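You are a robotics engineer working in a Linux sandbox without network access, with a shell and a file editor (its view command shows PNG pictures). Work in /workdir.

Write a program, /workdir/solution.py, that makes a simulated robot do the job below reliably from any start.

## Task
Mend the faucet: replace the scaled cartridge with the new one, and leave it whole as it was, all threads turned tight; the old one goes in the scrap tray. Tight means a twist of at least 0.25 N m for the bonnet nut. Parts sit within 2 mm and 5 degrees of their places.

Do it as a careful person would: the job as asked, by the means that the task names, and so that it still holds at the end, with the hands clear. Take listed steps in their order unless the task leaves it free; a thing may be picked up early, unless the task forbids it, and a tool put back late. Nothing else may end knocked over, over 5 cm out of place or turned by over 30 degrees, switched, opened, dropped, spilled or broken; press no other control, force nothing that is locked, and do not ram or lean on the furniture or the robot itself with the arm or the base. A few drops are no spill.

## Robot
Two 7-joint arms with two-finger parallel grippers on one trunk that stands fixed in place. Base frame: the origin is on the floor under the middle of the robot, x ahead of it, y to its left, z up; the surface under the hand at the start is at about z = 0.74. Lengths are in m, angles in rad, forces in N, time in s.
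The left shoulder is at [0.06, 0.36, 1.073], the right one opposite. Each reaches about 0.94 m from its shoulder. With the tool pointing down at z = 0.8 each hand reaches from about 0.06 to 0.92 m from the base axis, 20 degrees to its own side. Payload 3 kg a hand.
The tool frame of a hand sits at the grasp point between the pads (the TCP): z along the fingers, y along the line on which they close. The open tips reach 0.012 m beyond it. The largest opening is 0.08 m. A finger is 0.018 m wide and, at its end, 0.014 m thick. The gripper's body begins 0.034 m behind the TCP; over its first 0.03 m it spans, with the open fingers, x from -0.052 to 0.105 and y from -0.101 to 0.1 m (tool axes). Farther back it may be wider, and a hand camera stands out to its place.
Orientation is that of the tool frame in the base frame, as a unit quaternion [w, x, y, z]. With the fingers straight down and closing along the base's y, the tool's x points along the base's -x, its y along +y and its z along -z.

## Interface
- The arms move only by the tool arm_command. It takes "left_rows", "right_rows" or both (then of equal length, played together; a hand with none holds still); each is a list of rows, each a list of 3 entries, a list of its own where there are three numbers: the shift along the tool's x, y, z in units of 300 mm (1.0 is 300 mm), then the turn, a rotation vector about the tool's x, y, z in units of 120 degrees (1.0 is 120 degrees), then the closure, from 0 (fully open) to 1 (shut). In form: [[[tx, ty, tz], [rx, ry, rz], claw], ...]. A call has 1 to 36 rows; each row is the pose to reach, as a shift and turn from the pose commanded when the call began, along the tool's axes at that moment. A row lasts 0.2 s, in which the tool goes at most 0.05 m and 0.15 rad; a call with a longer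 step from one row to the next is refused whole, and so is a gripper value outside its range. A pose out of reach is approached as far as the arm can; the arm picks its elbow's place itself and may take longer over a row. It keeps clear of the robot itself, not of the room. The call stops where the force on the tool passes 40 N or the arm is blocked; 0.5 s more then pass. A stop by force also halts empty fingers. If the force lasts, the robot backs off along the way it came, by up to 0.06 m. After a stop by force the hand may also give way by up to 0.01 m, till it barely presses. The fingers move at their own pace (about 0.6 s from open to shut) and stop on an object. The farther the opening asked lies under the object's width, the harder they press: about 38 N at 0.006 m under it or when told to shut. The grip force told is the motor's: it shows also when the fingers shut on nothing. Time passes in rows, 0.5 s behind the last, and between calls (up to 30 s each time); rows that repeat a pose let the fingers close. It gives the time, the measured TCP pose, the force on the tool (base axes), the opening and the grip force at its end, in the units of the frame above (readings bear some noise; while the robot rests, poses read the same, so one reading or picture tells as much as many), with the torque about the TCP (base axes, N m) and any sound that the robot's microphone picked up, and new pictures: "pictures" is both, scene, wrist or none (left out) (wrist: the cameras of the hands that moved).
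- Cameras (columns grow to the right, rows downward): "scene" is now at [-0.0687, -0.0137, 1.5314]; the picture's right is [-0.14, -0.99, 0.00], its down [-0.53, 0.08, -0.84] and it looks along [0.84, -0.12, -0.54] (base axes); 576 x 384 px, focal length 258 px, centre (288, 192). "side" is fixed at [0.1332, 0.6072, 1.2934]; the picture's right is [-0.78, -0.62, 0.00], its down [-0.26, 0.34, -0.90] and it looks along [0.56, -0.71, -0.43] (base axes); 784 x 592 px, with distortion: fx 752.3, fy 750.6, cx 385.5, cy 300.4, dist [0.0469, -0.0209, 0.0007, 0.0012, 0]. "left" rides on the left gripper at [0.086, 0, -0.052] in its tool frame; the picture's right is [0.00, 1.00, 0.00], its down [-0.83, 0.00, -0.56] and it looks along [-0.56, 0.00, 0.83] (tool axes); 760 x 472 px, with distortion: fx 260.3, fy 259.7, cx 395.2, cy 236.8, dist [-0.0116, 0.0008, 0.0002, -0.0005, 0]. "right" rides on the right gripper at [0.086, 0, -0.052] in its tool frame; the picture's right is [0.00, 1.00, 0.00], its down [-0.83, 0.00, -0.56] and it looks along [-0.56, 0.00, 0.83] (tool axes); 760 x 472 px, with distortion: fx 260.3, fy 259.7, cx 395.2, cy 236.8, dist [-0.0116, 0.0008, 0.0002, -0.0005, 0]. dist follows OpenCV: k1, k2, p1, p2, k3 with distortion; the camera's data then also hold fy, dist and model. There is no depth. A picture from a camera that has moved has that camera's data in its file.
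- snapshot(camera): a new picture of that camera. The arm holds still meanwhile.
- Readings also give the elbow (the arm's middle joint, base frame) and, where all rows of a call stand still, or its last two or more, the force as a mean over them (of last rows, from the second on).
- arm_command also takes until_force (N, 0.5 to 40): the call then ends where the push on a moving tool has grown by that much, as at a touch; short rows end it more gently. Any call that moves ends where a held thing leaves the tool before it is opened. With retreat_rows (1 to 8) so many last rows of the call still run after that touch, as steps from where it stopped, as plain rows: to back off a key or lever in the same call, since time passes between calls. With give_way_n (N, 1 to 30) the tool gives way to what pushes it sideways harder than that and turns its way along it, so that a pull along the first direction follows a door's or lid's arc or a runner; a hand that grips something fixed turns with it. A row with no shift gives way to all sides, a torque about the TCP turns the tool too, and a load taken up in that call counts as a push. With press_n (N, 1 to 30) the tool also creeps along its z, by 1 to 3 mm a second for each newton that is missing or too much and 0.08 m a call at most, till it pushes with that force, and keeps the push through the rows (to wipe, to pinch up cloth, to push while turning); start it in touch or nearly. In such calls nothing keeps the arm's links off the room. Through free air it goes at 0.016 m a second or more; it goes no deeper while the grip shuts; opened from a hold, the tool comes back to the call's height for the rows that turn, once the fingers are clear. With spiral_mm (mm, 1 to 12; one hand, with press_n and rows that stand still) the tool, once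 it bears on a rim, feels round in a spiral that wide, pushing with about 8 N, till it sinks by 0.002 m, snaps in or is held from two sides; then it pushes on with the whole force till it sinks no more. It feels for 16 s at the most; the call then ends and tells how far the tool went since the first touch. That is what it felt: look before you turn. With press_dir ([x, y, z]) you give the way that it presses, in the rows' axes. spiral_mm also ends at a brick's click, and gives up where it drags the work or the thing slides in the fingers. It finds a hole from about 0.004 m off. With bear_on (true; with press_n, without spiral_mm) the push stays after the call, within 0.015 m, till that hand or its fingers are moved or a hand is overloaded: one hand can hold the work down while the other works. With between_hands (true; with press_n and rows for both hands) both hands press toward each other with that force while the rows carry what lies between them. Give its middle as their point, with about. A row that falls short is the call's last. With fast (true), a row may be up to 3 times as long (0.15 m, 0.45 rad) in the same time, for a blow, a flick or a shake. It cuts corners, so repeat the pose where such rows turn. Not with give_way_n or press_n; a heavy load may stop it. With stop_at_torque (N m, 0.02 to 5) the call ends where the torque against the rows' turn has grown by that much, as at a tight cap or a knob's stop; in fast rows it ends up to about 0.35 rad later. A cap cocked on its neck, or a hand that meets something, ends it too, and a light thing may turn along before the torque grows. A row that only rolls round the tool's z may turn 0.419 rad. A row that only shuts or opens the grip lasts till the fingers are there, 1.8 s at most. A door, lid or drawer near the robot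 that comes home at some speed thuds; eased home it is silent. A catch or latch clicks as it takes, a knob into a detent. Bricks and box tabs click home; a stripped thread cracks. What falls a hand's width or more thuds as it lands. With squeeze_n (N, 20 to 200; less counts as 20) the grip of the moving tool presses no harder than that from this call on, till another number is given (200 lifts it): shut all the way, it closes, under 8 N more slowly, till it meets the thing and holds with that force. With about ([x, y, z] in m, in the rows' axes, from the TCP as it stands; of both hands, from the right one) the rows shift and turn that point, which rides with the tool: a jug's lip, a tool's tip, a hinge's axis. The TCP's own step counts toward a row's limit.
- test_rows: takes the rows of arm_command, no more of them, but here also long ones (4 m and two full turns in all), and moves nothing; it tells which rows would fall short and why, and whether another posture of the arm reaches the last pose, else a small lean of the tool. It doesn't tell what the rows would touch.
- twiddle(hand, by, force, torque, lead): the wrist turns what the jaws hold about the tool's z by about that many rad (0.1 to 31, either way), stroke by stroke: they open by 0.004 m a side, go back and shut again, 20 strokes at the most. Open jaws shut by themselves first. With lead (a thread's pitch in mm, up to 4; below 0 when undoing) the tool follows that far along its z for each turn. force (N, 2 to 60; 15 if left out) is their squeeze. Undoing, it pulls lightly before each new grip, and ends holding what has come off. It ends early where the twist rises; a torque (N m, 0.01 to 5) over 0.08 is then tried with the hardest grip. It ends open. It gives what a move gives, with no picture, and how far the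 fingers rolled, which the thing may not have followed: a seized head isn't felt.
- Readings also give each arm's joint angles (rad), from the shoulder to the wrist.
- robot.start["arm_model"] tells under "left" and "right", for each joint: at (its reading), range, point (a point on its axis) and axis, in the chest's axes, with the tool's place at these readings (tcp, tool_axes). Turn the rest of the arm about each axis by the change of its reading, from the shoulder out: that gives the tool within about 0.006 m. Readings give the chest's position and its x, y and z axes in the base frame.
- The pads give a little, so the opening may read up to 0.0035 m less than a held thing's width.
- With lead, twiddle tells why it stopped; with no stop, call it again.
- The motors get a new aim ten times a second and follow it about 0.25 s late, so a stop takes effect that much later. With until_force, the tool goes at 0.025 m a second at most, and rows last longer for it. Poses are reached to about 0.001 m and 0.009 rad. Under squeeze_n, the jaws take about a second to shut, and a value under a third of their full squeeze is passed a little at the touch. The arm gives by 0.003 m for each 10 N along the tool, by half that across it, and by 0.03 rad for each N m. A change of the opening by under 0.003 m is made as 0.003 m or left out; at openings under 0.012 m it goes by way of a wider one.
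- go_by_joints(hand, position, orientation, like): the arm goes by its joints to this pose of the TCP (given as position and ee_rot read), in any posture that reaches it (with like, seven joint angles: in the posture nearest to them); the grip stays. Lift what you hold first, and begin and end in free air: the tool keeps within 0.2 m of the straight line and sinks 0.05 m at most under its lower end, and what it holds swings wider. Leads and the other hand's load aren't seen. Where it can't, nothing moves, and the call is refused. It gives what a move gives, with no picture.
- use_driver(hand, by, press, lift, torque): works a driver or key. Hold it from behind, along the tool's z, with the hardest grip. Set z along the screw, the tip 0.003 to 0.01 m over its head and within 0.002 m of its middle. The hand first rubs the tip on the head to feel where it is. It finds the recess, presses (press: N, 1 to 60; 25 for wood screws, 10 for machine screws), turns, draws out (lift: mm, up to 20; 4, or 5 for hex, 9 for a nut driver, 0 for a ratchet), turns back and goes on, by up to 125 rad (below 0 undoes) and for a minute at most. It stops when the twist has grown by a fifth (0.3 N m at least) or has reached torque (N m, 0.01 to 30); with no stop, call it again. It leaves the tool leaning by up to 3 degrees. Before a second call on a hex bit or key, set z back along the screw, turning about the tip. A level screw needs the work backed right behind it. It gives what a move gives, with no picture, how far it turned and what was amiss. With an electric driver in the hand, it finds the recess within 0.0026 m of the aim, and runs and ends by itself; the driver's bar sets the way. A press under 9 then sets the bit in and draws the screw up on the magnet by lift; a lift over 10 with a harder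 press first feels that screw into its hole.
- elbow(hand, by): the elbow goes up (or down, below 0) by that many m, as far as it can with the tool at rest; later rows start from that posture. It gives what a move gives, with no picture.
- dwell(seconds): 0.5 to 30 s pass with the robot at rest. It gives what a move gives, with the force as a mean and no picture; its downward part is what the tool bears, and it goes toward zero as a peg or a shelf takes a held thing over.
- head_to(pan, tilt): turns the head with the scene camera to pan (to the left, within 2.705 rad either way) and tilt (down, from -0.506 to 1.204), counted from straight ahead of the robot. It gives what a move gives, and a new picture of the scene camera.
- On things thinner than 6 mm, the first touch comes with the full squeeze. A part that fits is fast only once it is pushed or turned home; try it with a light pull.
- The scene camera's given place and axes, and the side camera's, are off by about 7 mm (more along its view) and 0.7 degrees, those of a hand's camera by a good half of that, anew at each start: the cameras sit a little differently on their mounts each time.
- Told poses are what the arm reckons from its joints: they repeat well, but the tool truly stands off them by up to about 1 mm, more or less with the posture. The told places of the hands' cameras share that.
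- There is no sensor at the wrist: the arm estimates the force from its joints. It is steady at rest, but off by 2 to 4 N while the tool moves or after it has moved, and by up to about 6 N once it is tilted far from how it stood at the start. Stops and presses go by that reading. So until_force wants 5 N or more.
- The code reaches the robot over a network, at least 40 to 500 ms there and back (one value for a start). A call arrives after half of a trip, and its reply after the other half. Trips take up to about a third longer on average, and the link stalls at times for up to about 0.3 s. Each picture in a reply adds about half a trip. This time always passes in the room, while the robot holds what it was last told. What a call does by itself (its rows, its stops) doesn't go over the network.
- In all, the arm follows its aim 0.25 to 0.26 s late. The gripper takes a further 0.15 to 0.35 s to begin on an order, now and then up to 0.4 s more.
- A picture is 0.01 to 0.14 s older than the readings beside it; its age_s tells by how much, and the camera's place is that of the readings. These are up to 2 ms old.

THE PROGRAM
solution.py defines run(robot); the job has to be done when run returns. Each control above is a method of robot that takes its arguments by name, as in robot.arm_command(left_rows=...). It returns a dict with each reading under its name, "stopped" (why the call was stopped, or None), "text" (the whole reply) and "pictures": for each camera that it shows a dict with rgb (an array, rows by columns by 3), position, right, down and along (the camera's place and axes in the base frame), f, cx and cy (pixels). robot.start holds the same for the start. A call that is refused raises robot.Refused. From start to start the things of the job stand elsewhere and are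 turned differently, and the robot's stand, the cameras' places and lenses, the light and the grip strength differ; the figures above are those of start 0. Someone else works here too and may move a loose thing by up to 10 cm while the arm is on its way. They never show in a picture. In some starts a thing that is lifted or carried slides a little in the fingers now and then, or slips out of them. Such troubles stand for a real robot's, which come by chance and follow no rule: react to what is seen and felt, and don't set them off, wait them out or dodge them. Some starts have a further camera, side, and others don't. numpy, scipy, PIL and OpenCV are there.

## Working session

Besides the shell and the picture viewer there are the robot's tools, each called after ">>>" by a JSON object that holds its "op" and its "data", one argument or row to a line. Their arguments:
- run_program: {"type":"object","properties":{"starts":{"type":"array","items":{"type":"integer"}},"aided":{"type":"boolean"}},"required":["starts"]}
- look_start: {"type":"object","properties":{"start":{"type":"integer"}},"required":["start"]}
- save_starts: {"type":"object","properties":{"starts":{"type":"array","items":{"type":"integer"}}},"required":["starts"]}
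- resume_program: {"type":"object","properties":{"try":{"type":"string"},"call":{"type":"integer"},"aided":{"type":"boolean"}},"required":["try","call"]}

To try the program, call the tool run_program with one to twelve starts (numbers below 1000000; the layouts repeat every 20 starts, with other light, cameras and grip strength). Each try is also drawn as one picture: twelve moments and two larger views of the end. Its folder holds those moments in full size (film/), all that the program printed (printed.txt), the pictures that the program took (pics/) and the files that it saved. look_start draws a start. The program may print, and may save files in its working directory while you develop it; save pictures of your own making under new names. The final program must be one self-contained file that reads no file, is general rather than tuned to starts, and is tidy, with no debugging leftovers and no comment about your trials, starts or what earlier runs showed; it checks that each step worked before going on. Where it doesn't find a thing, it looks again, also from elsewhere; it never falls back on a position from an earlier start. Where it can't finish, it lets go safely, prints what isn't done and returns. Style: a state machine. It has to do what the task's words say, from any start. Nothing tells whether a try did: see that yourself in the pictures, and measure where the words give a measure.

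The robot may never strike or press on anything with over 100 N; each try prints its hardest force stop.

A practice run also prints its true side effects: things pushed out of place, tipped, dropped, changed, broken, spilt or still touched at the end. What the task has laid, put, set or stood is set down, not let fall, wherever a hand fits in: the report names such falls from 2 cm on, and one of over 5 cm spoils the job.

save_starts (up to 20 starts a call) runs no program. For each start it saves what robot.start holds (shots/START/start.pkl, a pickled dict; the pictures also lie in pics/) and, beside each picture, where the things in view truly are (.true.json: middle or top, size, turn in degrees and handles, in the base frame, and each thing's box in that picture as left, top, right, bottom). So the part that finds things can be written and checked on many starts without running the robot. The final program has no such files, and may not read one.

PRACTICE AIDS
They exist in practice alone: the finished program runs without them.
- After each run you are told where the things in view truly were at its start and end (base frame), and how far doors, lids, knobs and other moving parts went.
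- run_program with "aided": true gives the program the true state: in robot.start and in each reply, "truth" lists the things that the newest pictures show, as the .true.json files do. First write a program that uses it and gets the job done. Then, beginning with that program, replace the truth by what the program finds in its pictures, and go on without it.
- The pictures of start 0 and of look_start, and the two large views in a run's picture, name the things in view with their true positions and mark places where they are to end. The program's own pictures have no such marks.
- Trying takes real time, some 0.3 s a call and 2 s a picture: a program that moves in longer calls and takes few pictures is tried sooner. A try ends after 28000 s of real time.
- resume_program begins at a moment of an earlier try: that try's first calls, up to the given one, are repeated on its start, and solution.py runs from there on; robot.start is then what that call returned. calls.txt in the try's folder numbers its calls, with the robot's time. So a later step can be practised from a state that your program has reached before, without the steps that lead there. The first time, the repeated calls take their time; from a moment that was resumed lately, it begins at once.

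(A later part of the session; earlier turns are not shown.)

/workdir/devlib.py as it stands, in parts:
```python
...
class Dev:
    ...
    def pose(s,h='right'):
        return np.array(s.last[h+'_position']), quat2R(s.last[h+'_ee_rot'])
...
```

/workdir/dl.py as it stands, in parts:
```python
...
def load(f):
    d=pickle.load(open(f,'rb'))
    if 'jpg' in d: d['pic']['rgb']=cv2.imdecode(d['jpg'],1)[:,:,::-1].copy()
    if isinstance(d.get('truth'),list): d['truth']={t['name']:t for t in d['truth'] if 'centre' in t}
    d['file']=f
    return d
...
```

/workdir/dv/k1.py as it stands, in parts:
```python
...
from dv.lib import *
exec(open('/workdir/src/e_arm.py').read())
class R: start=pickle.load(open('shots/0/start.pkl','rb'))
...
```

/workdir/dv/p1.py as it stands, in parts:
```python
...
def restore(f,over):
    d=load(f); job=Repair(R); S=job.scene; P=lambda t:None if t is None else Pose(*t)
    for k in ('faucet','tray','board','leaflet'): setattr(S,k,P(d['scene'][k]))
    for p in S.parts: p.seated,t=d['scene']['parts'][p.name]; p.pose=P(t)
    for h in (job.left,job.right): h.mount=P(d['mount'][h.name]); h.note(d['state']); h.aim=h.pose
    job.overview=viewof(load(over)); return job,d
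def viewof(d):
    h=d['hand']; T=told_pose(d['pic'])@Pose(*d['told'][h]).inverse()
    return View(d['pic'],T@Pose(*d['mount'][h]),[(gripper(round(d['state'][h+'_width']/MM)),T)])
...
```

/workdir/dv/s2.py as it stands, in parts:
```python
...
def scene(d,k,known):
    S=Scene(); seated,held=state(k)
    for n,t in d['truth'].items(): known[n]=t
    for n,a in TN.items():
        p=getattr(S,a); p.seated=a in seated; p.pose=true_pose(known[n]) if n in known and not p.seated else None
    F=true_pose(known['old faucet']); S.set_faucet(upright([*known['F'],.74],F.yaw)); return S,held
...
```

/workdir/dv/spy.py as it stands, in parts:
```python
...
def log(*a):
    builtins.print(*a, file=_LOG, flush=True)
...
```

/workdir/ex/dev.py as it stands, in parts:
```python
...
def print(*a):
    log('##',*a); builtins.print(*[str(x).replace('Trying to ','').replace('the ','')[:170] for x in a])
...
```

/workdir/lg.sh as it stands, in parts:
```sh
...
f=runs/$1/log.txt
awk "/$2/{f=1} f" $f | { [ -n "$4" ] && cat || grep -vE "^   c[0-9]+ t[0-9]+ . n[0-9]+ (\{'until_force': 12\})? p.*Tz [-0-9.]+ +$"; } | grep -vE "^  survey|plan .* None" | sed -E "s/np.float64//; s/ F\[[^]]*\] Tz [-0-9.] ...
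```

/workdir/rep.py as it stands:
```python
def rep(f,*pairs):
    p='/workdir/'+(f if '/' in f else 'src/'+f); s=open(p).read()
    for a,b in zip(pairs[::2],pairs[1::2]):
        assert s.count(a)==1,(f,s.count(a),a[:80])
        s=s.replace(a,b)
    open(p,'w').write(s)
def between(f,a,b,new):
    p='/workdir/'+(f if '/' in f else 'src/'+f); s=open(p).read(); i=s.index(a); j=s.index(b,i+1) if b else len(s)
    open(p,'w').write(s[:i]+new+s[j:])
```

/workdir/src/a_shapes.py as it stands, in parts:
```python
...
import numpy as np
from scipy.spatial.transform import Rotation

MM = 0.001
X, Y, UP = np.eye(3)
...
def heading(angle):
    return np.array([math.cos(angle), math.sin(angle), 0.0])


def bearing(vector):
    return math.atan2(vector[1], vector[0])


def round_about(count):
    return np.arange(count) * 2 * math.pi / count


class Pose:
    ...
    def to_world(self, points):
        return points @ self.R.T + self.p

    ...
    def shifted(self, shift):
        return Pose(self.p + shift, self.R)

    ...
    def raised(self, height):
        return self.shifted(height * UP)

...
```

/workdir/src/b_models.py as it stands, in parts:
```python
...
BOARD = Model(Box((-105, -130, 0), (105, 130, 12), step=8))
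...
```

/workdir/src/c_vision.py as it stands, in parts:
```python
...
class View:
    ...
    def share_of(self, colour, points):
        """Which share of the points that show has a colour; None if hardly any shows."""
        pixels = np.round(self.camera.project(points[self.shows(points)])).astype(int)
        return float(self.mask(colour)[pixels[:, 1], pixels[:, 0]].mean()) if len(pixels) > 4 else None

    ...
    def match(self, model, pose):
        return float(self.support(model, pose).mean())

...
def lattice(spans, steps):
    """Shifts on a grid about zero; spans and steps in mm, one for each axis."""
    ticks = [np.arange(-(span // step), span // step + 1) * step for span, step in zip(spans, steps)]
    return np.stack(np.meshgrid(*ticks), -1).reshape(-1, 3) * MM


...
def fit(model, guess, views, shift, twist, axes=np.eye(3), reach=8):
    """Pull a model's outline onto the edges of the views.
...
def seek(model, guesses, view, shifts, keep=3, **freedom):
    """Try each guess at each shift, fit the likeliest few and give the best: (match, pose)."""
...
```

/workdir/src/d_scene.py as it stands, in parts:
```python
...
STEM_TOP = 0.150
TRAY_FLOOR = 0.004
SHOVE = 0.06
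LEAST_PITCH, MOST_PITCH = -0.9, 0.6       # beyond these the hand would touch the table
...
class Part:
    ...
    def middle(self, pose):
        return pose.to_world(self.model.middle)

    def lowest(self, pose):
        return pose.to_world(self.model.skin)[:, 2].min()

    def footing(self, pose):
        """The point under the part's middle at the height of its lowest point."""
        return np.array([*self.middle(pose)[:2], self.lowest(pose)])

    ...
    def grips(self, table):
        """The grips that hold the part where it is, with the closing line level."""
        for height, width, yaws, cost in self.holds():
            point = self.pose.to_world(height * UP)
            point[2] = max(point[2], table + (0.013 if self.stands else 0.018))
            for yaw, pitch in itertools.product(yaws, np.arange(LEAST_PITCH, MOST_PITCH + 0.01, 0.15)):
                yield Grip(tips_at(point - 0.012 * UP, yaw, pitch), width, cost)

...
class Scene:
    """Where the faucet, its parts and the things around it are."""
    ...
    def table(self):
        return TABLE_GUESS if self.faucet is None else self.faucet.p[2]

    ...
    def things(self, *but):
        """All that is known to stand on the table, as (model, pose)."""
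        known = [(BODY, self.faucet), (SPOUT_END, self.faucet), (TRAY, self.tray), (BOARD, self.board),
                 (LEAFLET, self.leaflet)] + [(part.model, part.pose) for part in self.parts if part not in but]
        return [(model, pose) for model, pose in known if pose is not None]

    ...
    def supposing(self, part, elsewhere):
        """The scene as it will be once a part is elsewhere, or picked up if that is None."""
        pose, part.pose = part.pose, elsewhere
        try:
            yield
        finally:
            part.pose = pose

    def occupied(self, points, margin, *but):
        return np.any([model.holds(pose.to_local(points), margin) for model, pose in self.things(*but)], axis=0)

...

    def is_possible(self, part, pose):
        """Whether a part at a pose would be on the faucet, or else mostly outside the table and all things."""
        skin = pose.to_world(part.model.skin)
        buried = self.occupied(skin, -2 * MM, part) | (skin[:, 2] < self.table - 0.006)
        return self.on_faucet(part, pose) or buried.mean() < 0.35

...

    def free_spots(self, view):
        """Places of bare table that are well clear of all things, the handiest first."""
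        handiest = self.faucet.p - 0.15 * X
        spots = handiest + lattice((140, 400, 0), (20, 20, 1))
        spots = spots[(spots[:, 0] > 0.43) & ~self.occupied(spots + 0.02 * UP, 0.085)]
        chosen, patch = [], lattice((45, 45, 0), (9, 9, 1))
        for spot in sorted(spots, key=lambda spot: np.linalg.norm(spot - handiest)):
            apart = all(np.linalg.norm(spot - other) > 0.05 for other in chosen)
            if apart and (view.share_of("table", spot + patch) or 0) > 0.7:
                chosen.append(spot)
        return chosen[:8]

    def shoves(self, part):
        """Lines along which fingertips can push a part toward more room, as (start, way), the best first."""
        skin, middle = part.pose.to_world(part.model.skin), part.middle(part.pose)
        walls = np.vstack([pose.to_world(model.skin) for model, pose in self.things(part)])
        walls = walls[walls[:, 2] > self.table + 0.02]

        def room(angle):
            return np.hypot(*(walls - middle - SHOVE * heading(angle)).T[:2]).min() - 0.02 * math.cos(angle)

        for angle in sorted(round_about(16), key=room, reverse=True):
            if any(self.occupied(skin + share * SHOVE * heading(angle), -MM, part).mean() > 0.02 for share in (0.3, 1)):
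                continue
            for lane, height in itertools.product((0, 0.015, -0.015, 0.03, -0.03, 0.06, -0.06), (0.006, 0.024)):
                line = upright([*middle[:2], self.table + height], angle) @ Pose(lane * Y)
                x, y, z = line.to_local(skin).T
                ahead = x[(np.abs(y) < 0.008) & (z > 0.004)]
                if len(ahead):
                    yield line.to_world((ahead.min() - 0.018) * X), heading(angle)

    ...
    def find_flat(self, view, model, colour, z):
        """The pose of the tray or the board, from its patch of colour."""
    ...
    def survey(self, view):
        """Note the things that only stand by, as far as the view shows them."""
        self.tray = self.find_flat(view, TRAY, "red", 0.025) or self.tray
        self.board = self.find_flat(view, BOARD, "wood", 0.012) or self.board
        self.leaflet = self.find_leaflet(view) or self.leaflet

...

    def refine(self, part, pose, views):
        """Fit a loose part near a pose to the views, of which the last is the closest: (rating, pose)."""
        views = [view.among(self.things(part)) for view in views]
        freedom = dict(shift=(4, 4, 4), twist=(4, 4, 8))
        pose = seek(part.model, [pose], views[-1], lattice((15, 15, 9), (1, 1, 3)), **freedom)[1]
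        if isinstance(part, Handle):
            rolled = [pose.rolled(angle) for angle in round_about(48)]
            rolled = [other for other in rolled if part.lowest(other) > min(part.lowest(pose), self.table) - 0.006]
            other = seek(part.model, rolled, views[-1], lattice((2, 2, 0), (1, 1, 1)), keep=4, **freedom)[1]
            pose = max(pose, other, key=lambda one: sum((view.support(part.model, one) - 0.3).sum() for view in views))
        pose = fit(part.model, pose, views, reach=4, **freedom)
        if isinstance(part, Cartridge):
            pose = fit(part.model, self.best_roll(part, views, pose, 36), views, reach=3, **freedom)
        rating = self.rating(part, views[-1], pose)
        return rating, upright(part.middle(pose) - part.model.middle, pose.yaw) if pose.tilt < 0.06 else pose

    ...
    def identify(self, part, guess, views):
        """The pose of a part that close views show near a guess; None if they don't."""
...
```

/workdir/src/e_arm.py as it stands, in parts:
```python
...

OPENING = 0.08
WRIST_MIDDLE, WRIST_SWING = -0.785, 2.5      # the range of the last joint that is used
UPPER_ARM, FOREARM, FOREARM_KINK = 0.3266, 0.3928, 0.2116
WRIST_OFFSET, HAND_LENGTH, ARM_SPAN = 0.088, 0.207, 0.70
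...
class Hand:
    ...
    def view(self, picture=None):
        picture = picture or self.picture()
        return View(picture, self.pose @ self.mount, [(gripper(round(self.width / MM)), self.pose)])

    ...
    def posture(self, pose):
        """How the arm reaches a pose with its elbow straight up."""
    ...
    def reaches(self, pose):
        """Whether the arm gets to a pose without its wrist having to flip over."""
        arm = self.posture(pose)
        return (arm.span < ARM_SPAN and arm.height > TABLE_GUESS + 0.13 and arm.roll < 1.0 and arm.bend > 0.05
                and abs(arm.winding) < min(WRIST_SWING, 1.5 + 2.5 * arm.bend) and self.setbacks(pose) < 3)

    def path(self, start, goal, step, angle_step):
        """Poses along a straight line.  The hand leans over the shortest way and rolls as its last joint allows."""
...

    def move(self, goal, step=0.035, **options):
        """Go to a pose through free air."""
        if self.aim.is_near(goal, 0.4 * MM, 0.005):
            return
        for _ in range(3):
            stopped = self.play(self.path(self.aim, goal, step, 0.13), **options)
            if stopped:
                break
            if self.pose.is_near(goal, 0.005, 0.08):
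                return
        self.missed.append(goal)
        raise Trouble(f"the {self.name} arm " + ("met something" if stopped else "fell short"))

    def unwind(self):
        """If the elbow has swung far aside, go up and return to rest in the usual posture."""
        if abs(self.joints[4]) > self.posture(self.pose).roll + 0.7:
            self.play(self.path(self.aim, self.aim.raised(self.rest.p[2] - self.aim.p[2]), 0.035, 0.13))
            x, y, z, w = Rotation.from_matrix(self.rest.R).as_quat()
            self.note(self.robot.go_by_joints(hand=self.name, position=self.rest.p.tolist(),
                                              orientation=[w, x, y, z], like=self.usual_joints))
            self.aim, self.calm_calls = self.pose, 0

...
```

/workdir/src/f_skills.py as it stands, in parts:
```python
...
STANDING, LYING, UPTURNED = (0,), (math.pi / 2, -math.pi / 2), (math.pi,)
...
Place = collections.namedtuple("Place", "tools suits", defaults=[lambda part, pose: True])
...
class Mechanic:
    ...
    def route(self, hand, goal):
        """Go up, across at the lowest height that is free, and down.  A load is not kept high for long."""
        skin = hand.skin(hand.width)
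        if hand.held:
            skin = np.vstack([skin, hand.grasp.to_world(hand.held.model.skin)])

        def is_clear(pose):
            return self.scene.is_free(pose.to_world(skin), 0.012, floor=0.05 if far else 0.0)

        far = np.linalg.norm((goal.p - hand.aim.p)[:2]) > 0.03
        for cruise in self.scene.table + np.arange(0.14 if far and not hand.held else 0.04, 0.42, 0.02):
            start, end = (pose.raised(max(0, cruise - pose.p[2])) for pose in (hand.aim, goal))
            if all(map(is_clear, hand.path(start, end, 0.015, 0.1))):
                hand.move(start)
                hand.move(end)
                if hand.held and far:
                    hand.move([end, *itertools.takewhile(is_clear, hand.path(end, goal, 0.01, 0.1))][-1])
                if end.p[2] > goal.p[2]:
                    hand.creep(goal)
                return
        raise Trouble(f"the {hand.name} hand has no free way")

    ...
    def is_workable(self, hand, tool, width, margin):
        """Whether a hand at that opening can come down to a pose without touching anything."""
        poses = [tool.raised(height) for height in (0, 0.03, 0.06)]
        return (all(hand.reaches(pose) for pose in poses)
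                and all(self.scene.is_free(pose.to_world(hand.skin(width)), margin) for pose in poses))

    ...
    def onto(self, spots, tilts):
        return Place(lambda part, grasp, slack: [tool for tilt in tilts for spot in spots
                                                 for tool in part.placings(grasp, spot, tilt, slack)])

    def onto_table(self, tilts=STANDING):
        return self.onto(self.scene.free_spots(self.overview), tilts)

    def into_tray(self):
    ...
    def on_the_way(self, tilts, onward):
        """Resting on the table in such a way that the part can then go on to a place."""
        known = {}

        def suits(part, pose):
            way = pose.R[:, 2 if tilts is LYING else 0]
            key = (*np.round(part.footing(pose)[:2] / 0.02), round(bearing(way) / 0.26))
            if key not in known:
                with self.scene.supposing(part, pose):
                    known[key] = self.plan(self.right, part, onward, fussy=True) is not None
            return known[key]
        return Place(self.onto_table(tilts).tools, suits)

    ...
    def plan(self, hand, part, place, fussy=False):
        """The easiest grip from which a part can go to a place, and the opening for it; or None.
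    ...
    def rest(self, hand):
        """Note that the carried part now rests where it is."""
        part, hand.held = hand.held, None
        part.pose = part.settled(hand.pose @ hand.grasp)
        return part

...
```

```bash
cd /workdir && awk '/== PRESS_HANDLE/{f=1} f' runs/043_start91/log.txt | grep -v "survey\|refine\|None [0-9]\| pic " | sed -E "s/np.float64//; s/ Tz [-0-9.]+//; s/stopped in row/ST/" | cut -c1-200 | head -48
```

```text
== PRESS_HANDLE t 1155.1
  plan right handle ('[356.4 -62.6 764.9] yaw 94 tilt 52', (0.066)) 0.2s
   c491 t1161 r n16  p[0.3562, -0.0633, 0.8792] j567 [-0.581, 1.477, -0.286] w 0.0781 F[2.0, -0.6, 0.1]  
   c492 t1165 r n13 {'until_force': 12} p[0.3564, -0.0626, 0.8148] j567 [-0.63, 1.386, -0.213] w 0.0781 F[1.0, 0.1, 0.6]  
  plan right handle ('[355.5 -61.8 759.4] yaw 94 tilt 43', (0.066)) 0.1s
   c494 t1168 r n2  p[0.3563, -0.0627, 0.815] j567 [-0.63, 1.386, -0.213] w 0.0659 F[0.9, -0.1, 0.6]  
   c495 t1170 r n5 {'until_force': 12} p[0.3557, -0.0618, 0.7946] j567 [-0.625, 1.203, -0.208] w 0.0659 F[1.3, -0.2, 0.2]  
   c496 t1172 r n8 {'until_force': 12} p[0.3559, -0.0608, 0.7681] j567 [-0.656, 1.161, -0.176] w 0.0659 F[1.3, 1.0, 1.8]  ST 8 (right hand): the force on the tool changed by as much as 
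## Trying to press the handle on: the right arm met something
== RECOVER t 1172.5
   c497 t1174 r n2  p[0.3558, -0.0609, 0.7681] j567 [-0.656, 1.159, -0.176] w 0.0799 F[0.8, 0.8, 0.0]  
   c498 t1176 r n3  p[0.3544, -0.0442, 0.7862] j567 [-0.625, 1.21, -0.192] w 0.0799 F[1.0, -0.1, -0.5]  
   c499 t1177 r n2  p[0.3542, -0.0445, 0.8118] j567 [-0.599, 1.243, -0.22] w 0.0799 F[1.0, -0.3, -0.2]  
   c500 t1184 r n0 {'seconds': 6} p[0.3542, -0.0445, 0.8114] j567 [-0.599, 1.244, -0.22] w 0.0799 F[0.9, -0.3, -0.5]  
== PRESS_HANDLE t 1184.0
  plan right handle ('[355.5 -61.8 759.4] yaw 94 tilt 43', (0.066)) 0.2s
   c501 t1186 r n1  p[0.3552, -0.0614, 0.8087] j567 [-0.613, 1.211, -0.222] w 0.0799 F[0.6, 1.6, -0.3]  
  plan right handle ('[355.5 -62.7 761.0] yaw 93 tilt 43', (0.066)) 0.1s
   c503 t1188 r n2  p[0.3551, -0.0613, 0.8087] j567 [-0.613, 1.213, -0.222] w 0.0659 F[0.8, 1.6, -0.5]  
   c504 t1190 r n3 {'until_force': 12} p[0.3558, -0.0634, 0.796] j567 [-0.623, 1.196, -0.204] w 0.0659 F[0.2, -0.1, -0.4]  
   c505 t1193 r n8 {'until_force': 12} p[0.3561, -0.0615, 0.7682] j567 [-0.644, 1.164, -0.175] w 0.0659 F[1.5, -0.2, 3.0]  ST 8 (right hand): the force on the tool changed by as much as 
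## Trying to press the handle on: the right arm met something
== RECOVER t 1192.7
   c506 t1194 r n2  p[0.356, -0.0626, 0.7679] j567 [-0.646, 1.162, -0.173] w 0.0799 F[1.5, 0.3, 0.6]  
   c507 t1196 r n3  p[0.355, -0.0451, 0.7862] j567 [-0.614, 1.213, -0.19] w 0.0799 F[0.6, -1.2, -0.2]  
   c508 t1198 r n2  p[0.3547, -0.0458, 0.811] j567 [-0.59, 1.244, -0.215] w 0.0799 F[0.3, 0.6, -0.2]  
   c509 t1205 r n0 {'seconds': 6} p[0.3548, -0.0458, 0.8109] j567 [-0.59, 1.246, -0.215] w 0.0799 F[0.4, 0.6, -0.1]  
== PRESS_HANDLE t 1204.6
  plan right handle ('[355.5 -62.7 761.0] yaw 93 tilt 43', (0.066)) 0.2s
   c510 t1206 r n1  p[0.3554, -0.0632, 0.8112] j567 [-0.6, 1.216, -0.222] w 0.0799 F[0.6, 0.3, 0.6]  
  plan right handle ('[355.5 -62.6 760.6] yaw 93 tilt 43', (0.066)) 0.1s
   c512 t1209 r n2  p[0.3553, -0.063, 0.8112] j567 [-0.606, 1.215, -0.211] w 0.0659 F[0.7, 0.2, 0.8]  
   c513 t1211 r n4 {'until_force': 12} p[0.3554, -0.0629, 0.795] j567 [-0.618, 1.197, -0.202] w 0.0659 F[0.5, -0.4, -0.1]  
   c514 t1213 r n7 {'until_force': 12} p[0.3552, -0.0614, 0.768] j567 [-0.642, 1.164, -0.175] w 0.0659 F[1.0, -0.7, 2.1]  ST 7 (right hand): the force on the tool changed by as much as 
## Trying to press the handle on: the right arm met something
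== RECOVER t 1213.4
   c515 t1215 r n2  p[0.3553, -0.0627, 0.768] j567 [-0.644, 1.162, -0.173] w 0.0799 F[0.6, -0.6, 0.1]  
   c516 t1217 r n3  p[0.3543, -0.0446, 0.7865] j567 [-0.613, 1.215, -0.19] w 0.0799 F[1.6, -1.4, -0.4]  
   c517 t1218 r n2  p[0.3545, -0.0451, 0.8105] j567 [-0.588, 1.246, -0.216] w 0.0799 F[1.3, -0.8, -1.1]  
   c518 t1225 r n0 {'seconds': 6} p[0.3546, -0.045, 0.8105] j567 [-0.588, 1.248, -0.216] w 0.0799 F[1.1, -0.9, -1.0]  
== PRESS_HANDLE t 1225.1
  plan left handle ('[355.5 -62.6 760.2] yaw -87 tilt 52', (0.066)) 0.1s
   c519 t1227 r n2  p[0.3538, -0.0458, 0.8789] j567 [-0.522, 1.344, -0.297] w 0.0799 F[0.1, -0.4, -0.9]  
   c520 t1232 r n19  p[0.4609, -0.6004, 1.0808] j567 [-0.143, 1.08, -0.426] w 0.0799 F[-0.2, -0.5, 1.0]  
   c521 t1237 l n21  p[0.3543, -0.0621, 0.8784] j567 [0.154, 1.632, -0.698] w 0.0799 F[-0.5, 1.4, 0.1]  
   c522 t1241 l n14 {'until_force': 12} p[0.3556, -0.0626, 0.8103] j567 [0.209, 1.548, -0.675] w 0.0799 F[-0.5, 1.2, -0.1]  
  plan left handle ('[354.6 -62.9 759.4] yaw -87 tilt 43', (0.066)) 0.1s
   c524 t1244 l n2  p[0.3557, -0.0627, 0.8105] j567 [0.208, 1.559, -0.675] w 0.0659 F[-0.6, 1.0, 0.1]  
```

View /workdir/runs/043_start91/film.png

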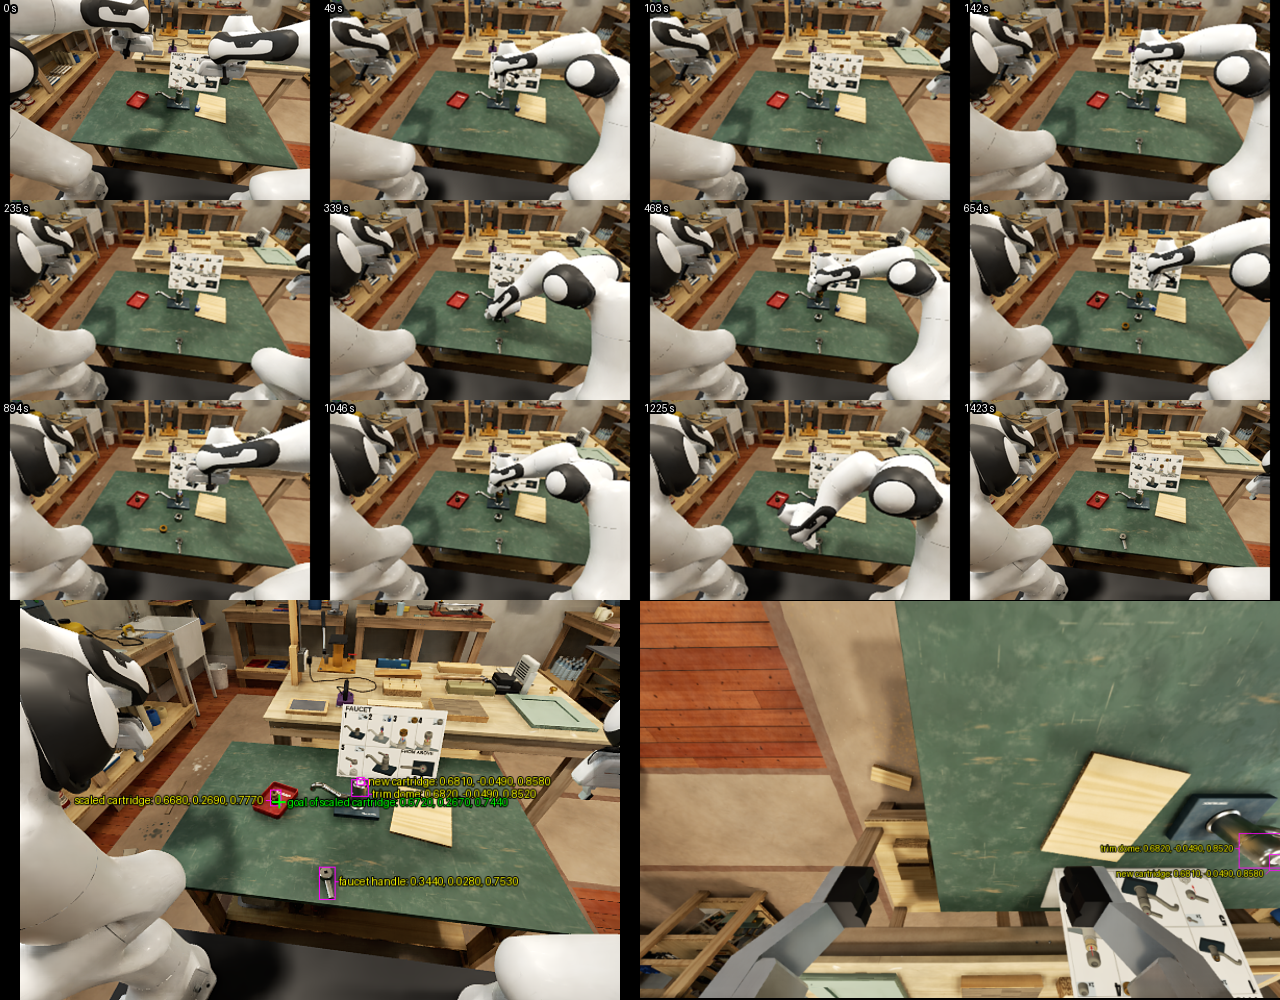

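```bash
cd /workdir && awk '/== PRESS_HANDLE/{f=1} f' runs/043_start91/log.txt | grep -E "refine| pic " | head -6 | cut -c1-140; ls runs/043_start90 | grep pkl | tail -3; cat > dv/q4.py <<'EOF'
import sys; sys.path.insert(0,'/workdir')
from dv.p1 import *
run='runs/043_start90'
job,d=restore(glob.glob(f'{run}/052_*')[0],glob.glob(f'{run}/005_*')[0]); S=job.scene; part=S.new
views=[viewof(load(glob.glob(f'{run}/{n:03d}_*')[0])) for n in (51,52)]
part.pose=S.identify(part,part.pose,views); print(part.pose.p,part.pose.R[:,2])
print([(p.name,p.pose.p.round(3)) for p in S.parts]); print('spots',np.round(S.free_spots(job.overview),2).tolist()); print('board',S.board.p,S.board.yaw)
skin=part.pose.to_world(part.model.skin)
P=part.pose; G=list(part.grips(S.table)); part.pose=None
for h in (job.right,job.left):
  for g in G:
    if g.cost==0 and h.reaches(g.tool): print(h.name,H(g.tool),job.is_workable(h,g.tool,.059,.002),np.array(h.posture(g.tool)).round(2))
EOF
OMP_NUM_THREADS=1 python dv/q4.py
```

```text
   c493 pic 109 right 
  refine handle r 0.77 [355.5 -61.8 751.6] yaw -176 tilt 179 ERR mid [27.2 4.4 -17.1] tilt 179 true 177
   c502 pic 110 right 
  refine handle r 0.67 [355.5 -62.8 759.1] yaw -177 tilt 179 ERR mid [27.4 3.6 -9.5] tilt 179 true 177
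   c511 pic 111 right 
  refine handle r 0.73 [355.6 -62.6 758.7] yaw -177 tilt 178 ERR mid [27.3 3.8 -9.9] tilt 178 true 177
050_seat_new.pkl
051_seat_new.pkl
052_seat_new.pkl
[ 0.52 -0.32  0.77] [-0.01 -1.   -0.03]
[('scaled cartridge', array([0.64, 0.25, 0.74])), ('new cartridge', array([ 0.52, -0.32,  0.77])), ('bonnet nut', array([0.46, 0.23, 0.74])), ('trim dome', array([0.48, 0.11, 0.74])), ('handle', array([ 0.48, -0.05,  0.74]))]
spots [[0.48, 0.35, 0.74]]
board [ 0.63 -0.29  0.74] 1.395316235592499
right [ 523.45 -349.53  769.96] yaw -90 tilt 26 True [0.99 0.42 0.96 0.56 1.44]
right [ 523.45 -349.53  769.36] yaw -90 tilt 17 True [0.99 0.41 0.81 0.42 1.62]
right [ 523.45 -349.53  768.45] yaw -90 tilt 9 True [0.98 0.4  0.53 0.3  1.9 ]
right [ 523.45 -349.53  770.22] yaw 90 tilt 34 True [0.98 0.43 0.99 0.73 0.26]
right [ 523.45 -349.53  769.96] yaw 90 tilt 26 True [0.99 0.42 0.91 0.58 0.14]
right [ 523.45 -349.53  769.36] yaw 90 tilt 17 True [ 0.99  0.41  0.78  0.44 -0.02]
right [ 523.45 -349.53  768.45] yaw 90 tilt 9 True [ 0.98  0.4   0.51  0.31 -0.29]
right [ 523.45 -349.53  767.24] yaw 90 tilt 0 True [ 0.97  0.39  0.    0.24 -0.76]
right [ 523.45 -349.53  768.45] yaw 90 tilt 9 True [ 0.98  0.4   0.53  0.3  -1.24]
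right [ 523.45 -349.53  769.36] yaw 90 tilt 17 True [ 0.99  0.41  0.81  0.42 -1.52]
right [ 523.45 -349.53  769.96] yaw 90 tilt 26 True [ 0.99  0.42  0.96  0.56 -1.7 ]
left [ 523.45 -349.53  770.22] yaw -90 tilt 34 True [0.92 0.7  0.7  0.52 0.37]
```

```bash
cd /workdir && python - <<'EOF'
from rep import *
between('src/d_scene.py','    def free_spots(self, view):','    def shoves(self, part):','''    def room(self, points, height, *but):
        """How far each point is, over the ground, from the nearest thing that is at least that high."""
        walls = np.vstack([pose.to_world(model.skin) for model, pose in self.things(*but)])
        return cKDTree(walls[walls[:, 2] > self.table + height, :2]).query(points[..., :2])[0]

    def free_spots(self, view):
        """Places of bare table, the handiest and roomiest first."""
        handiest = self.faucet.p - 0.15 * X
        spots = handiest + lattice((140, 400, 0), (20, 20, 1))
        spots = spots[(spots[:, 0] > 0.42) & (self.room(spots, 0.003) > 0.055)]
        costs = np.linalg.norm(spots - handiest, axis=1) + 6 * np.maximum(0.085 - self.room(spots, 0.018), 0)
        chosen, patch = [], lattice((45, 45, 0), (9, 9, 1))
        for spot in spots[costs.argsort()]:
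            apart = all(np.linalg.norm(spot - other) > 0.06 for other in chosen)
            if apart and (view.share_of("table", spot + patch) or 0) > 0.7:
                chosen.append(spot)
        return chosen[:8]

''')
rep('src/d_scene.py','''        walls = np.vstack([pose.to_world(model.skin) for model, pose in self.things(part)])
        walls = walls[walls[:, 2] > self.table + 0.02]

        def room(angle):
            return np.hypot(*(walls - middle - SHOVE * heading(angle)).T[:2]).min() - 0.02 * math.cos(angle)

        for angle in sorted(round_about(16), key=room, reverse=True):
''','''        angles = round_about(16)
        ends = middle + SHOVE * np.array([heading(angle) for angle in angles])
        for angle in angles[np.argsort(0.02 * np.cos(angles) - self.room(ends, 0.02, part))]:
''','''        rating = self.rating(part, views[-1], pose)
        return rating, upright''','''        pose = self.grounded(part, pose, views)
        rating = self.rating(part, views[-1], pose)
        return rating, upright''','''    def refine(self, part, pose, views):''','''    def grounded(self, part, pose, views):
        """Pictures tell heights poorly: a part is not in the table, and just over it only if something bears it."""
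        height = part.lowest(pose) - self.table
        lowered = pose.raised(-height)
        if height > 0 and (height > 0.02 or self.occupied(lowered.to_world(part.model.skin), MM, part).any()):
            return pose
        way = views[-1].camera.pose.p - part.middle(pose)
        return fit(part.model, pose.shifted(-height * way / way[2]), views, (2, 2, 0.3), (1, 1, 2), reach=3)

    def refine(self, part, pose, views):''')
rep('src/a_shapes.py','from scipy.spatial.transform','from scipy.spatial import cKDTree\nfrom scipy.spatial.transform')
rep('src/f_skills.py','''                hand.move(end)
''','''                hand.move(end, CARRY_STEP if hand.held else FREE_STEP)
''','''        return self.onto(self.scene.free_spots(self.overview), tilts)
''','''        return Place(self.onto(self.scene.free_spots(self.overview), tilts).tools, self.scene.is_apart)
''','''        known = {}

        def suits(part, pose):
            way = pose.R[:, 2 if tilts is LYING else 0]
            key = (*np.round(part.footing(pose)[:2] / 0.02), round(bearing(way) / 0.26))
            if key not in known:
                with self.scene.supposing(part, pose):
                    known[key] = self.plan(self.right, part, onward, fussy=True) is not None
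            return known[key]
''','''        known = {}

        def suits(part, pose):
            way = pose.R[:, 2 if tilts is LYING else 0]
            key = (*np.round(part.footing(pose)[:2] / 0.02), round(bearing(way) / 0.26))
            if key not in known:
                with self.scene.supposing(part, pose):
                    known[key] = self.scene.is_apart(part, pose) and self.plan(self.right, part, onward, fussy=True)
            return known[key]
''')
rep('src/d_scene.py','''    def is_possible(self, part, pose):''','''    def is_apart(self, part, pose):
        return not self.occupied(pose.to_world(part.model.skin), 0.015, part).any()

    def is_possible(self, part, pose):''')
rep('src/e_arm.py','''OPENING = 0.08
''','''OPENING = 0.08
FREE_STEP, CARRY_STEP = 0.035, 0.016         # how far an empty and a loaded hand go in one row
''','def move(self, goal, step=0.035, **options):','def move(self, goal, step=FREE_STEP, **options):',
'self.aim.raised(self.rest.p[2] - self.aim.p[2]), 0.035, 0.13))','self.aim.raised(self.rest.p[2] - self.aim.p[2]), FREE_STEP, 0.13))')
EOF
cat > dv/q5.py <<'EOF'
# refine from single saved views, against the truth
import sys; sys.path.insert(0,'/workdir')
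from dv.p1 import *
run,pn=sys.argv[1:3]
for n in sys.argv[3:]:
    f=glob.glob(f'runs/{run}/{int(n):03d}_*')[0]
    job,d=restore(f,glob.glob(f'runs/{run}/005_*')[0]); S=job.scene; part=getattr(S,pn)
    r,p=S.refine(part,part.pose,[viewof(d)])
    T=[v for k,v in d['truth'].items() if part.name.split()[-1] in k and (pn not in('old','new') or part.name==k)]
    print(n,round(r,2),(p.p*1000).round(1),'tilt %.0f'%math.degrees(p.tilt),'true',T and T[0]['tilt'],T and T[0]['foot_top_z'],T and np.round((part.middle(p)-T[0]['centre'])*1000,1),round(S.table,4),round(part.lowest(p),4))
EOF
export OMP_NUM_THREADS=1; python dv/q5.py 043_start91 handle 109 110 111 112; python dv/q4.py | sed -n 3p
```

```text
109 0.58 [356.4 -63.  769.8] tilt 178 true 177 [0.734, 0.772] [28.4  2.4  1.2] 0.7385 0.7383
110 0.49 [356.  -65.  770.2] tilt 179 true 177 [0.734, 0.772] [28.1  1.3  1.6] 0.7385 0.7385
111 0.62 [356.4 -63.2 768.8] tilt 177 true 177 [0.734, 0.772] [28.2  3.4  0.2] 0.7385 0.7381
112 0.51 [355.2 -61.8 772.4] tilt 177 true 177 [0.734, 0.772] [27.9  3.7  3.8] 0.7385 0.7382
spots [[0.44, -0.15, 0.74], [0.44, -0.23, 0.74], [0.44, -0.31, 0.74], [0.44, -0.43, 0.74], [0.48, 0.35, 0.74], [0.6, -0.45, 0.74], [0.5, -0.45, 0.74]]
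```

```bash
cd /workdir && python - <<'EOF'
from rep import *
between('src/d_scene.py','    def grounded(self, part, pose, views):','    def refine(self, part, pose, views):','''    def clearance(self, part, pose):
        """How high a part is over what lies under its lowest points: block, board, tray or table."""
        skin = pose.to_world(part.model.skin)
        lowest = skin[:, 2].min()
        sole = skin[skin[:, 2] < lowest + 2 * MM] * (X + Y)
        levels = (level for level in self.table + np.array([BLOCK_TOP, BOARD_TOP, TRAY_FLOOR])
                  if self.occupied(sole + (level - MM) * UP, 0, *self.parts).mean() > 0.4)
        return lowest - next(levels, self.table)

    def grounded(self, part, pose, views):
        """Pictures tell depth poorly, so a part that seems to be in the ground or just over it is set on it."""
        height, sight = self.clearance(part, pose), views[-1].camera.pose.p - part.middle(pose)
        if not -0.02 < height < 0.008:
            return pose
        return fit(part.model, pose.shifted(-height * sight / sight[2]), views, (2, 2, 0.3), (1, 1, 2), reach=3)

''')
rep('src/d_scene.py','TRAY_FLOOR = 0.004\n','BLOCK_TOP, BOARD_TOP, TRAY_FLOOR = 0.0215, 0.012, 0.004\n','self.find_flat(view, BOARD, "wood", 0.012)','self.find_flat(view, BOARD, "wood", BOARD_TOP)')
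EOF
cat > dv/q6.py <<'EOF'
# refine with and without grounding over many saved views in which a loose part is tracked
import sys,re; sys.path.insert(0,'/workdir')
from dv.p1 import *
TN={'handle':'faucet handle'}; out=collections.defaultdict(list); rng=np.random.default_rng(0)
G=Scene.grounded
for run in sorted(glob.glob(sys.argv[1])):
    L=open(run+'/log.txt').read().split('\n')
    for a,b,c in zip(L,L[1:],L[2:]):
        m=re.search(r' pic (\d+)',a); k=re.match(r'  refine ([a-z ]+) r 0.([4-9])',b)
        if not(m and k) or c.startswith('  refine') or rng.random()>float(sys.argv[2]): continue
        job,d=restore(glob.glob(f'{run}/{int(m[1]):03d}_*')[0],glob.glob(f'{run}/005_*')[0]); S=job.scene; part=[p for p in S.parts if p.name==k[1]][0]
        T=d['truth'].get(TN.get(k[1],k[1]))
        if part.pose is None or T is None or part.pose.p[2]>.81: continue
        v=viewof(d); res=[]
        for g in (lambda s,p,q,v:q,G):
            Scene.grounded=g; r,p=S.refine(part,part.pose,[v]); res+=[r,1000*(part.middle(p)[2]-T['centre'][2]),1000*np.linalg.norm((part.middle(p)-T['centre'])[:2])]
        out[k[1],round(T['tilt']/45)*45].append(res)
        if res[3]<.45 or abs(res[4])>abs(res[1])+2.5: print(run,m[1],k[1],T['tilt'],np.round(res,2))
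for k,v in sorted(out.items()): v=np.array(v); print(k,len(v),'mean',v.mean(0).round(2),'sd',v.std(0).round(2))
EOF
export OMP_NUM_THREADS=1; timeout 500 python dv/q6.py 'runs/04[03]_start*' 0.45
```

```text
runs/040_start84 87 trim dome 90 [ 0.57 -7.22  1.05  0.25  0.56  2.62]
runs/040_start86 43 scaled cartridge 90 [ 0.67 -0.74  0.72  0.35  1.73  4.59]
runs/040_start88 80 bonnet nut 90 [ 0.78 -0.73  0.61  0.1  -1.41 11.06]
runs/043_start92 39 new cartridge 0 [ 0.73 -2.4   1.21  0.51 -8.85  2.38]
runs/043_start92 40 new cartridge 0 [ 0.76 -1.68  1.63  0.37 -8.93  5.57]
runs/043_start95 46 new cartridge 90 [ 0.67 -0.35  1.53  0.28  1.    7.69]
runs/043_start96 55 bonnet nut 90 [ 0.83 -1.54  0.73  0.13 -2.75 12.48]
runs/043_start96 86 bonnet nut 0 [ 0.68  0.04  1.07  0.43 -1.55 23.9 ]
('bonnet nut', 0) 24 mean [ 0.81  0.12  1.05  0.77 -0.4   2.  ] sd [0.06 0.31 0.48 0.1  0.61 4.6 ]
('bonnet nut', 90) 7 mean [ 0.74 -1.02  1.08  0.52 -1.67  4.29] sd [0.09 0.43 0.62 0.27 0.55 4.78]
('bonnet nut', 180) 4 mean [ 0.7  -0.12  0.94  0.67 -0.47  0.91] sd [0.03 0.57 0.41 0.04 0.67 0.31]
('handle', 0) 26 mean [ 0.68 -1.05 25.76  0.66 -0.74 25.88] sd [0.02 0.54 0.83 0.04 0.52 1.06]
('handle', 90) 7 mean [ 0.64  3.95 25.75  0.6   3.86 26.01] sd [0.03 0.56 0.2  0.08 0.24 0.4 ]
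('handle', 180) 4 mean [  0.71 -11.61  27.13   0.58   0.61  27.64] sd [0.04 5.33 0.5  0.05 3.02 0.79]
('new cartridge', 0) 26 mean [ 0.73 -1.03  1.68  0.7  -1.67  1.97] sd [0.04 0.7  0.6  0.09 2.14 0.95]
('new cartridge', 45) 2 mean [ 0.64 -0.54  1.89  0.64 -0.4   1.78] sd [0.01 0.07 0.59 0.01 0.11 0.55]
('new cartridge', 90) 18 mean [ 0.73 -0.27  1.41  0.66 -0.15  2.34] sd [0.06 0.93 0.54 0.12 0.94 1.87]
('scaled cartridge', 0) 10 mean [ 0.66 -2.16  3.11  0.66 -1.24  2.11] sd [0.07 3.15 2.41 0.06 0.74 1.14]
('scaled cartridge', 90) 7 mean [ 0.57 -1.11  0.84  0.5   0.98  2.26] sd [0.06 3.15 0.25 0.07 0.48 2.31]
('trim dome', 0) 19 mean [0.72 0.08 0.84 0.7  0.39 0.85] sd [0.05 0.67 0.48 0.06 0.4  0.47]
('trim dome', 90) 6 mean [ 0.66 -3.85  1.15  0.59 -0.6   1.64] sd [0.08 4.45 0.63 0.17 0.77 1.3 ]
```

```bash
cd /workdir && python - <<'EOF'
from rep import *
between('src/d_scene.py','    def grounded(self, part, pose, views):','    def refine(self, part, pose, views):','''    def grounded(self, part, pose, views):
        """Pictures tell depth poorly, so a part that seems to be sunk into the ground is set on it."""
        depth = -self.clearance(part, pose)
        if depth < 0.003:
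            return pose
        return seek(part.model, [pose.raised(depth)], views[-1], lattice((12, 12, 0), (1, 1, 1)),
                    shift=(2, 2, 0.3), twist=(1, 1, 2))[1]

''')
EOF
export OMP_NUM_THREADS=1; timeout 500 python dv/q6.py 'runs/04[03]_start*' 0.45; python dv/q5.py 043_start91 handle 109 110 111 112
```

```text
('bonnet nut', 0) 24 mean [0.81 0.12 1.05 0.81 0.12 1.05] sd [0.06 0.31 0.48 0.06 0.31 0.48]
('bonnet nut', 90) 7 mean [ 0.74 -1.02  1.08  0.74 -1.02  1.08] sd [0.09 0.43 0.62 0.09 0.43 0.62]
('bonnet nut', 180) 4 mean [ 0.7  -0.12  0.94  0.7  -0.12  0.94] sd [0.03 0.57 0.41 0.03 0.57 0.41]
('handle', 0) 26 mean [ 0.68 -1.05 25.76  0.68 -1.05 25.76] sd [0.02 0.54 0.83 0.02 0.54 0.83]
('handle', 90) 7 mean [ 0.64  3.95 25.75  0.64  3.95 25.75] sd [0.03 0.56 0.2  0.03 0.56 0.2 ]
('handle', 180) 4 mean [  0.71 -11.61  27.13   0.58   0.73  27.8 ] sd [0.04 5.33 0.5  0.06 2.86 0.86]
('new cartridge', 0) 26 mean [ 0.73 -1.03  1.68  0.73 -1.03  1.68] sd [0.04 0.7  0.6  0.04 0.7  0.6 ]
('new cartridge', 45) 2 mean [ 0.64 -0.54  1.89  0.64 -0.54  1.89] sd [0.01 0.07 0.59 0.01 0.07 0.59]
('new cartridge', 90) 18 mean [ 0.73 -0.27  1.41  0.73 -0.27  1.41] sd [0.06 0.93 0.54 0.06 0.93 0.54]
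('scaled cartridge', 0) 10 mean [ 0.66 -2.16  3.11  0.67 -0.88  1.79] sd [0.07 3.15 2.41 0.06 1.03 0.68]
('scaled cartridge', 90) 7 mean [ 0.57 -1.11  0.84  0.57  0.22  1.7 ] sd [0.06 3.15 0.25 0.06 0.56 2.24]
('trim dome', 0) 19 mean [0.72 0.08 0.84 0.72 0.27 0.84] sd [0.05 0.67 0.48 0.06 0.39 0.46]
('trim dome', 90) 6 mean [ 0.66 -3.85  1.15  0.66 -0.72  0.84] sd [0.08 4.45 0.63 0.09 0.78 0.22]
109 0.57 [356.3 -63.  769.8] tilt 178 true 177 [0.734, 0.772] [28.4  2.4  1.2] 0.7385 0.7383
110 0.62 [356.3 -63.1 770.2] tilt 179 true 177 [0.734, 0.772] [28.4  3.3  1.6] 0.7385 0.7378
111 0.61 [356.4 -63.2 768.8] tilt 177 true 177 [0.734, 0.772] [28.2  3.4  0.2] 0.7385 0.738
112 0.51 [355.3 -61.7 772.3] tilt 177 true 177 [0.734, 0.772] [28.   3.8  3.8] 0.7385 0.7381
```

```bash
cd /workdir && for r in 043_start95 040_start82 040_start88 043_start93; do echo "--- $r"; python - <<EOF
import pickle,glob
for f in sorted(glob.glob('runs/$r/*.pkl')):
    t=pickle.load(open(f,'rb'))['truth'].get('faucet handle')
    if t and t['centre'][2]>.88 and t['centre'][2]<.895: print(f[-22:-4],t['centre'],t['foot_top_z'],t['tilt'],t['yaw'],t.get('size'))
EOF
awk '/== PRESS_HANDLE/{f=1} f' runs/$r/log.txt | grep -E "snap|press_n|gap|refine" | tail -5 | cut -c1-170; done 2>&1 | grep -v "survey\|pull_han"
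```

```text
--- 043_start95
5/087_press_handle [0.731, -0.024, 0.892] [0.876, 0.909] 0 -88.0 [0.095, 0.042, 0.032]
5/088_press_handle [0.732, -0.023, 0.889] [0.869, 0.909] 5 -91.0 [0.095, 0.042, 0.032]
tart95/089_inspect [0.732, -0.023, 0.889] [0.869, 0.909] 5 -91.0 [0.095, 0.042, 0.032]
tart95/090_inspect [0.732, -0.023, 0.889] [0.869, 0.909] 5 -91.0 [0.095, 0.042, 0.032]
tart95/091_inspect [0.732, -0.023, 0.889] [0.869, 0.909] 5 -91.0 [0.095, 0.042, 0.032]
tart95/092_inspect [0.732, -0.023, 0.889] [0.869, 0.909] 5 -91.0 [0.095, 0.042, 0.032]
  gap 1.6
   c413 t705 r n10 {'press_n': 20} p[0.7323, -0.0501, 0.8904] j567 [-0.175, 0.991, -1.07] w 0.042 F[-2.9, -0.1, 18.5] Tz 0.1  
   c414 t707 r n10 {'press_n': 30} p[0.7316, -0.0502, 0.8893] j567 [-0.175, 0.988, -1.066] w 0.042 F[-9.3, -2.2, 27.7] Tz 0.11 snap 
  refine handle r 0.67 [731.3 -49.7 873.1] yaw 88 tilt 6 ERR [-0.3 -0.7 4.1] yaw -0.9 tilt 6.0 true 5
  refine scaled cartridge r 0.55 [778.8 248.7 734.6] yaw -97 tilt 0 ERR [7.5 2.7 -9.4] yaw 83.1 tilt 0.0 true 0
--- 040_start82
2/087_press_handle [0.731, -0.023, 0.893] [0.876, 0.909] 1 -89.0 [0.095, 0.042, 0.032]
2/088_press_handle [0.732, -0.022, 0.889] [0.869, 0.909] 5 -91.0 [0.095, 0.042, 0.032]
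tart82/089_inspect [0.732, -0.022, 0.889] [0.869, 0.909] 5 -91.0 [0.095, 0.042, 0.032]
tart82/090_inspect [0.732, -0.022, 0.889] [0.869, 0.909] 5 -91.0 [0.095, 0.042, 0.032]
tart82/091_inspect [0.732, -0.022, 0.889] [0.869, 0.909] 5 -91.0 [0.095, 0.042, 0.032]
tart82/092_inspect [0.732, -0.022, 0.889] [0.869, 0.909] 5 -91.0 [0.095, 0.042, 0.032]
  gap 1.9
   c408 t766 r n10 {'press_n': 20} p[0.7313, -0.0473, 0.8902] j567 [-0.248, 0.977, -1.035] w 0.042 F[-3.3, -3.0, 19.1] Tz -0.05  
   c409 t768 r n10 {'press_n': 30} p[0.7317, -0.0475, 0.889] j567 [-0.248, 0.983, -1.035] w 0.042 F[-6.2, -4.8, 29.0] Tz 0.01 snap 
  refine handle r 0.71 [731.1 -47.5 873.6] yaw 88 tilt 5 ERR [-0.5 0.5 4.6] yaw -0.8 tilt 4.8 true 5
  refine scaled cartridge r 0.51 [760.3 291.5 757.5] yaw -120 tilt 89 ERR mid [-1.0 -2.4 -2.7] tilt 89 true 90
--- 040_start88
8/110_press_handle [0.681, -0.023, 0.893] [0.876, 0.91] 1 -89.0 [0.095, 0.042, 0.032]
8/111_press_handle [0.682, -0.022, 0.889] [0.869, 0.909] 5 -90.0 [0.095, 0.042, 0.032]
tart88/112_inspect [0.682, -0.022, 0.889] [0.869, 0.909] 5 -90.0 [0.095, 0.042, 0.032]
tart88/113_inspect [0.682, -0.022, 0.889] [0.869, 0.909] 5 -90.0 [0.095, 0.042, 0.032]
tart88/114_inspect [0.682, -0.022, 0.889] [0.869, 0.909] 5 -90.0 [0.095, 0.042, 0.032]
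tart88/115_inspect [0.682, -0.022, 0.889] [0.869, 0.909] 5 -90.0 [0.095, 0.042, 0.032]
  gap 1.8
   c509 t962 r n10 {'press_n': 20} p[0.6815, -0.0489, 0.8908] j567 [-0.258, 0.892, -0.955] w 0.0421 F[-5.8, -2.8, 20.2] Tz 0.02  
   c510 t965 r n10 {'press_n': 30} p[0.682, -0.0485, 0.89] j567 [-0.258, 0.895, -0.955] w 0.0421 F[-7.3, -4.0, 28.0] Tz -0.07 snap 
  refine handle r 0.70 [681.3 -48.9 874.2] yaw 89 tilt 6 ERR [-0.7 -0.9 5.2] yaw -0.8 tilt 5.7 true 5
  refine scaled cartridge r 0.53 [683.8 303.6 742.0] yaw -87 tilt 0 ERR [-1.5 1.6 -2.0] yaw 92.8 tilt 0.0 true 0
--- 043_start93
3/073_press_handle [0.632, -0.073, 0.893] [0.876, 0.909] 1 -90.0 [0.095, 0.042, 0.032]
3/074_press_handle [0.632, -0.073, 0.891] [0.875, 0.907] 0 -90.0 [0.095, 0.042, 0.032]
tart93/075_inspect [0.632, -0.073, 0.891] [0.875, 0.907] 0 -90.0 [0.095, 0.042, 0.032]
tart93/076_inspect [0.632, -0.073, 0.891] [0.875, 0.907] 0 -90.0 [0.095, 0.042, 0.032]
tart93/077_inspect [0.632, -0.073, 0.891] [0.875, 0.907] 0 -90.0 [0.095, 0.042, 0.032]
tart93/078_inspect [0.632, -0.073, 0.891] [0.875, 0.907] 0 -90.0 [0.095, 0.042, 0.032]
  gap 1.5
   c364 t568 r n10 {'press_n': 20} p[0.6327, -0.0982, 0.8903] j567 [-0.211, 0.759, -0.986] w 0.042 F[-6.3, -0.6, 18.5] Tz 0.18  
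   c365 t571 r n10 {'press_n': 30} p[0.6321, -0.0985, 0.8892] j567 [-0.213, 0.763, -0.983] w 0.042 F[-8.8, -6.3, 28.8] Tz 0.15 snap 
  refine handle r 0.67 [631.6 -97.9 874.2] yaw 90 tilt 0 ERR [-0.4 1.1 -0.8] yaw -0.2 tilt 0.0 true 0
  refine scaled cartridge r 0.55 [675.9 226.7 733.7] yaw -94 tilt 0 ERR [4.6 -0.3 -10.3] yaw 85.5 tilt 0.0 true 0
```

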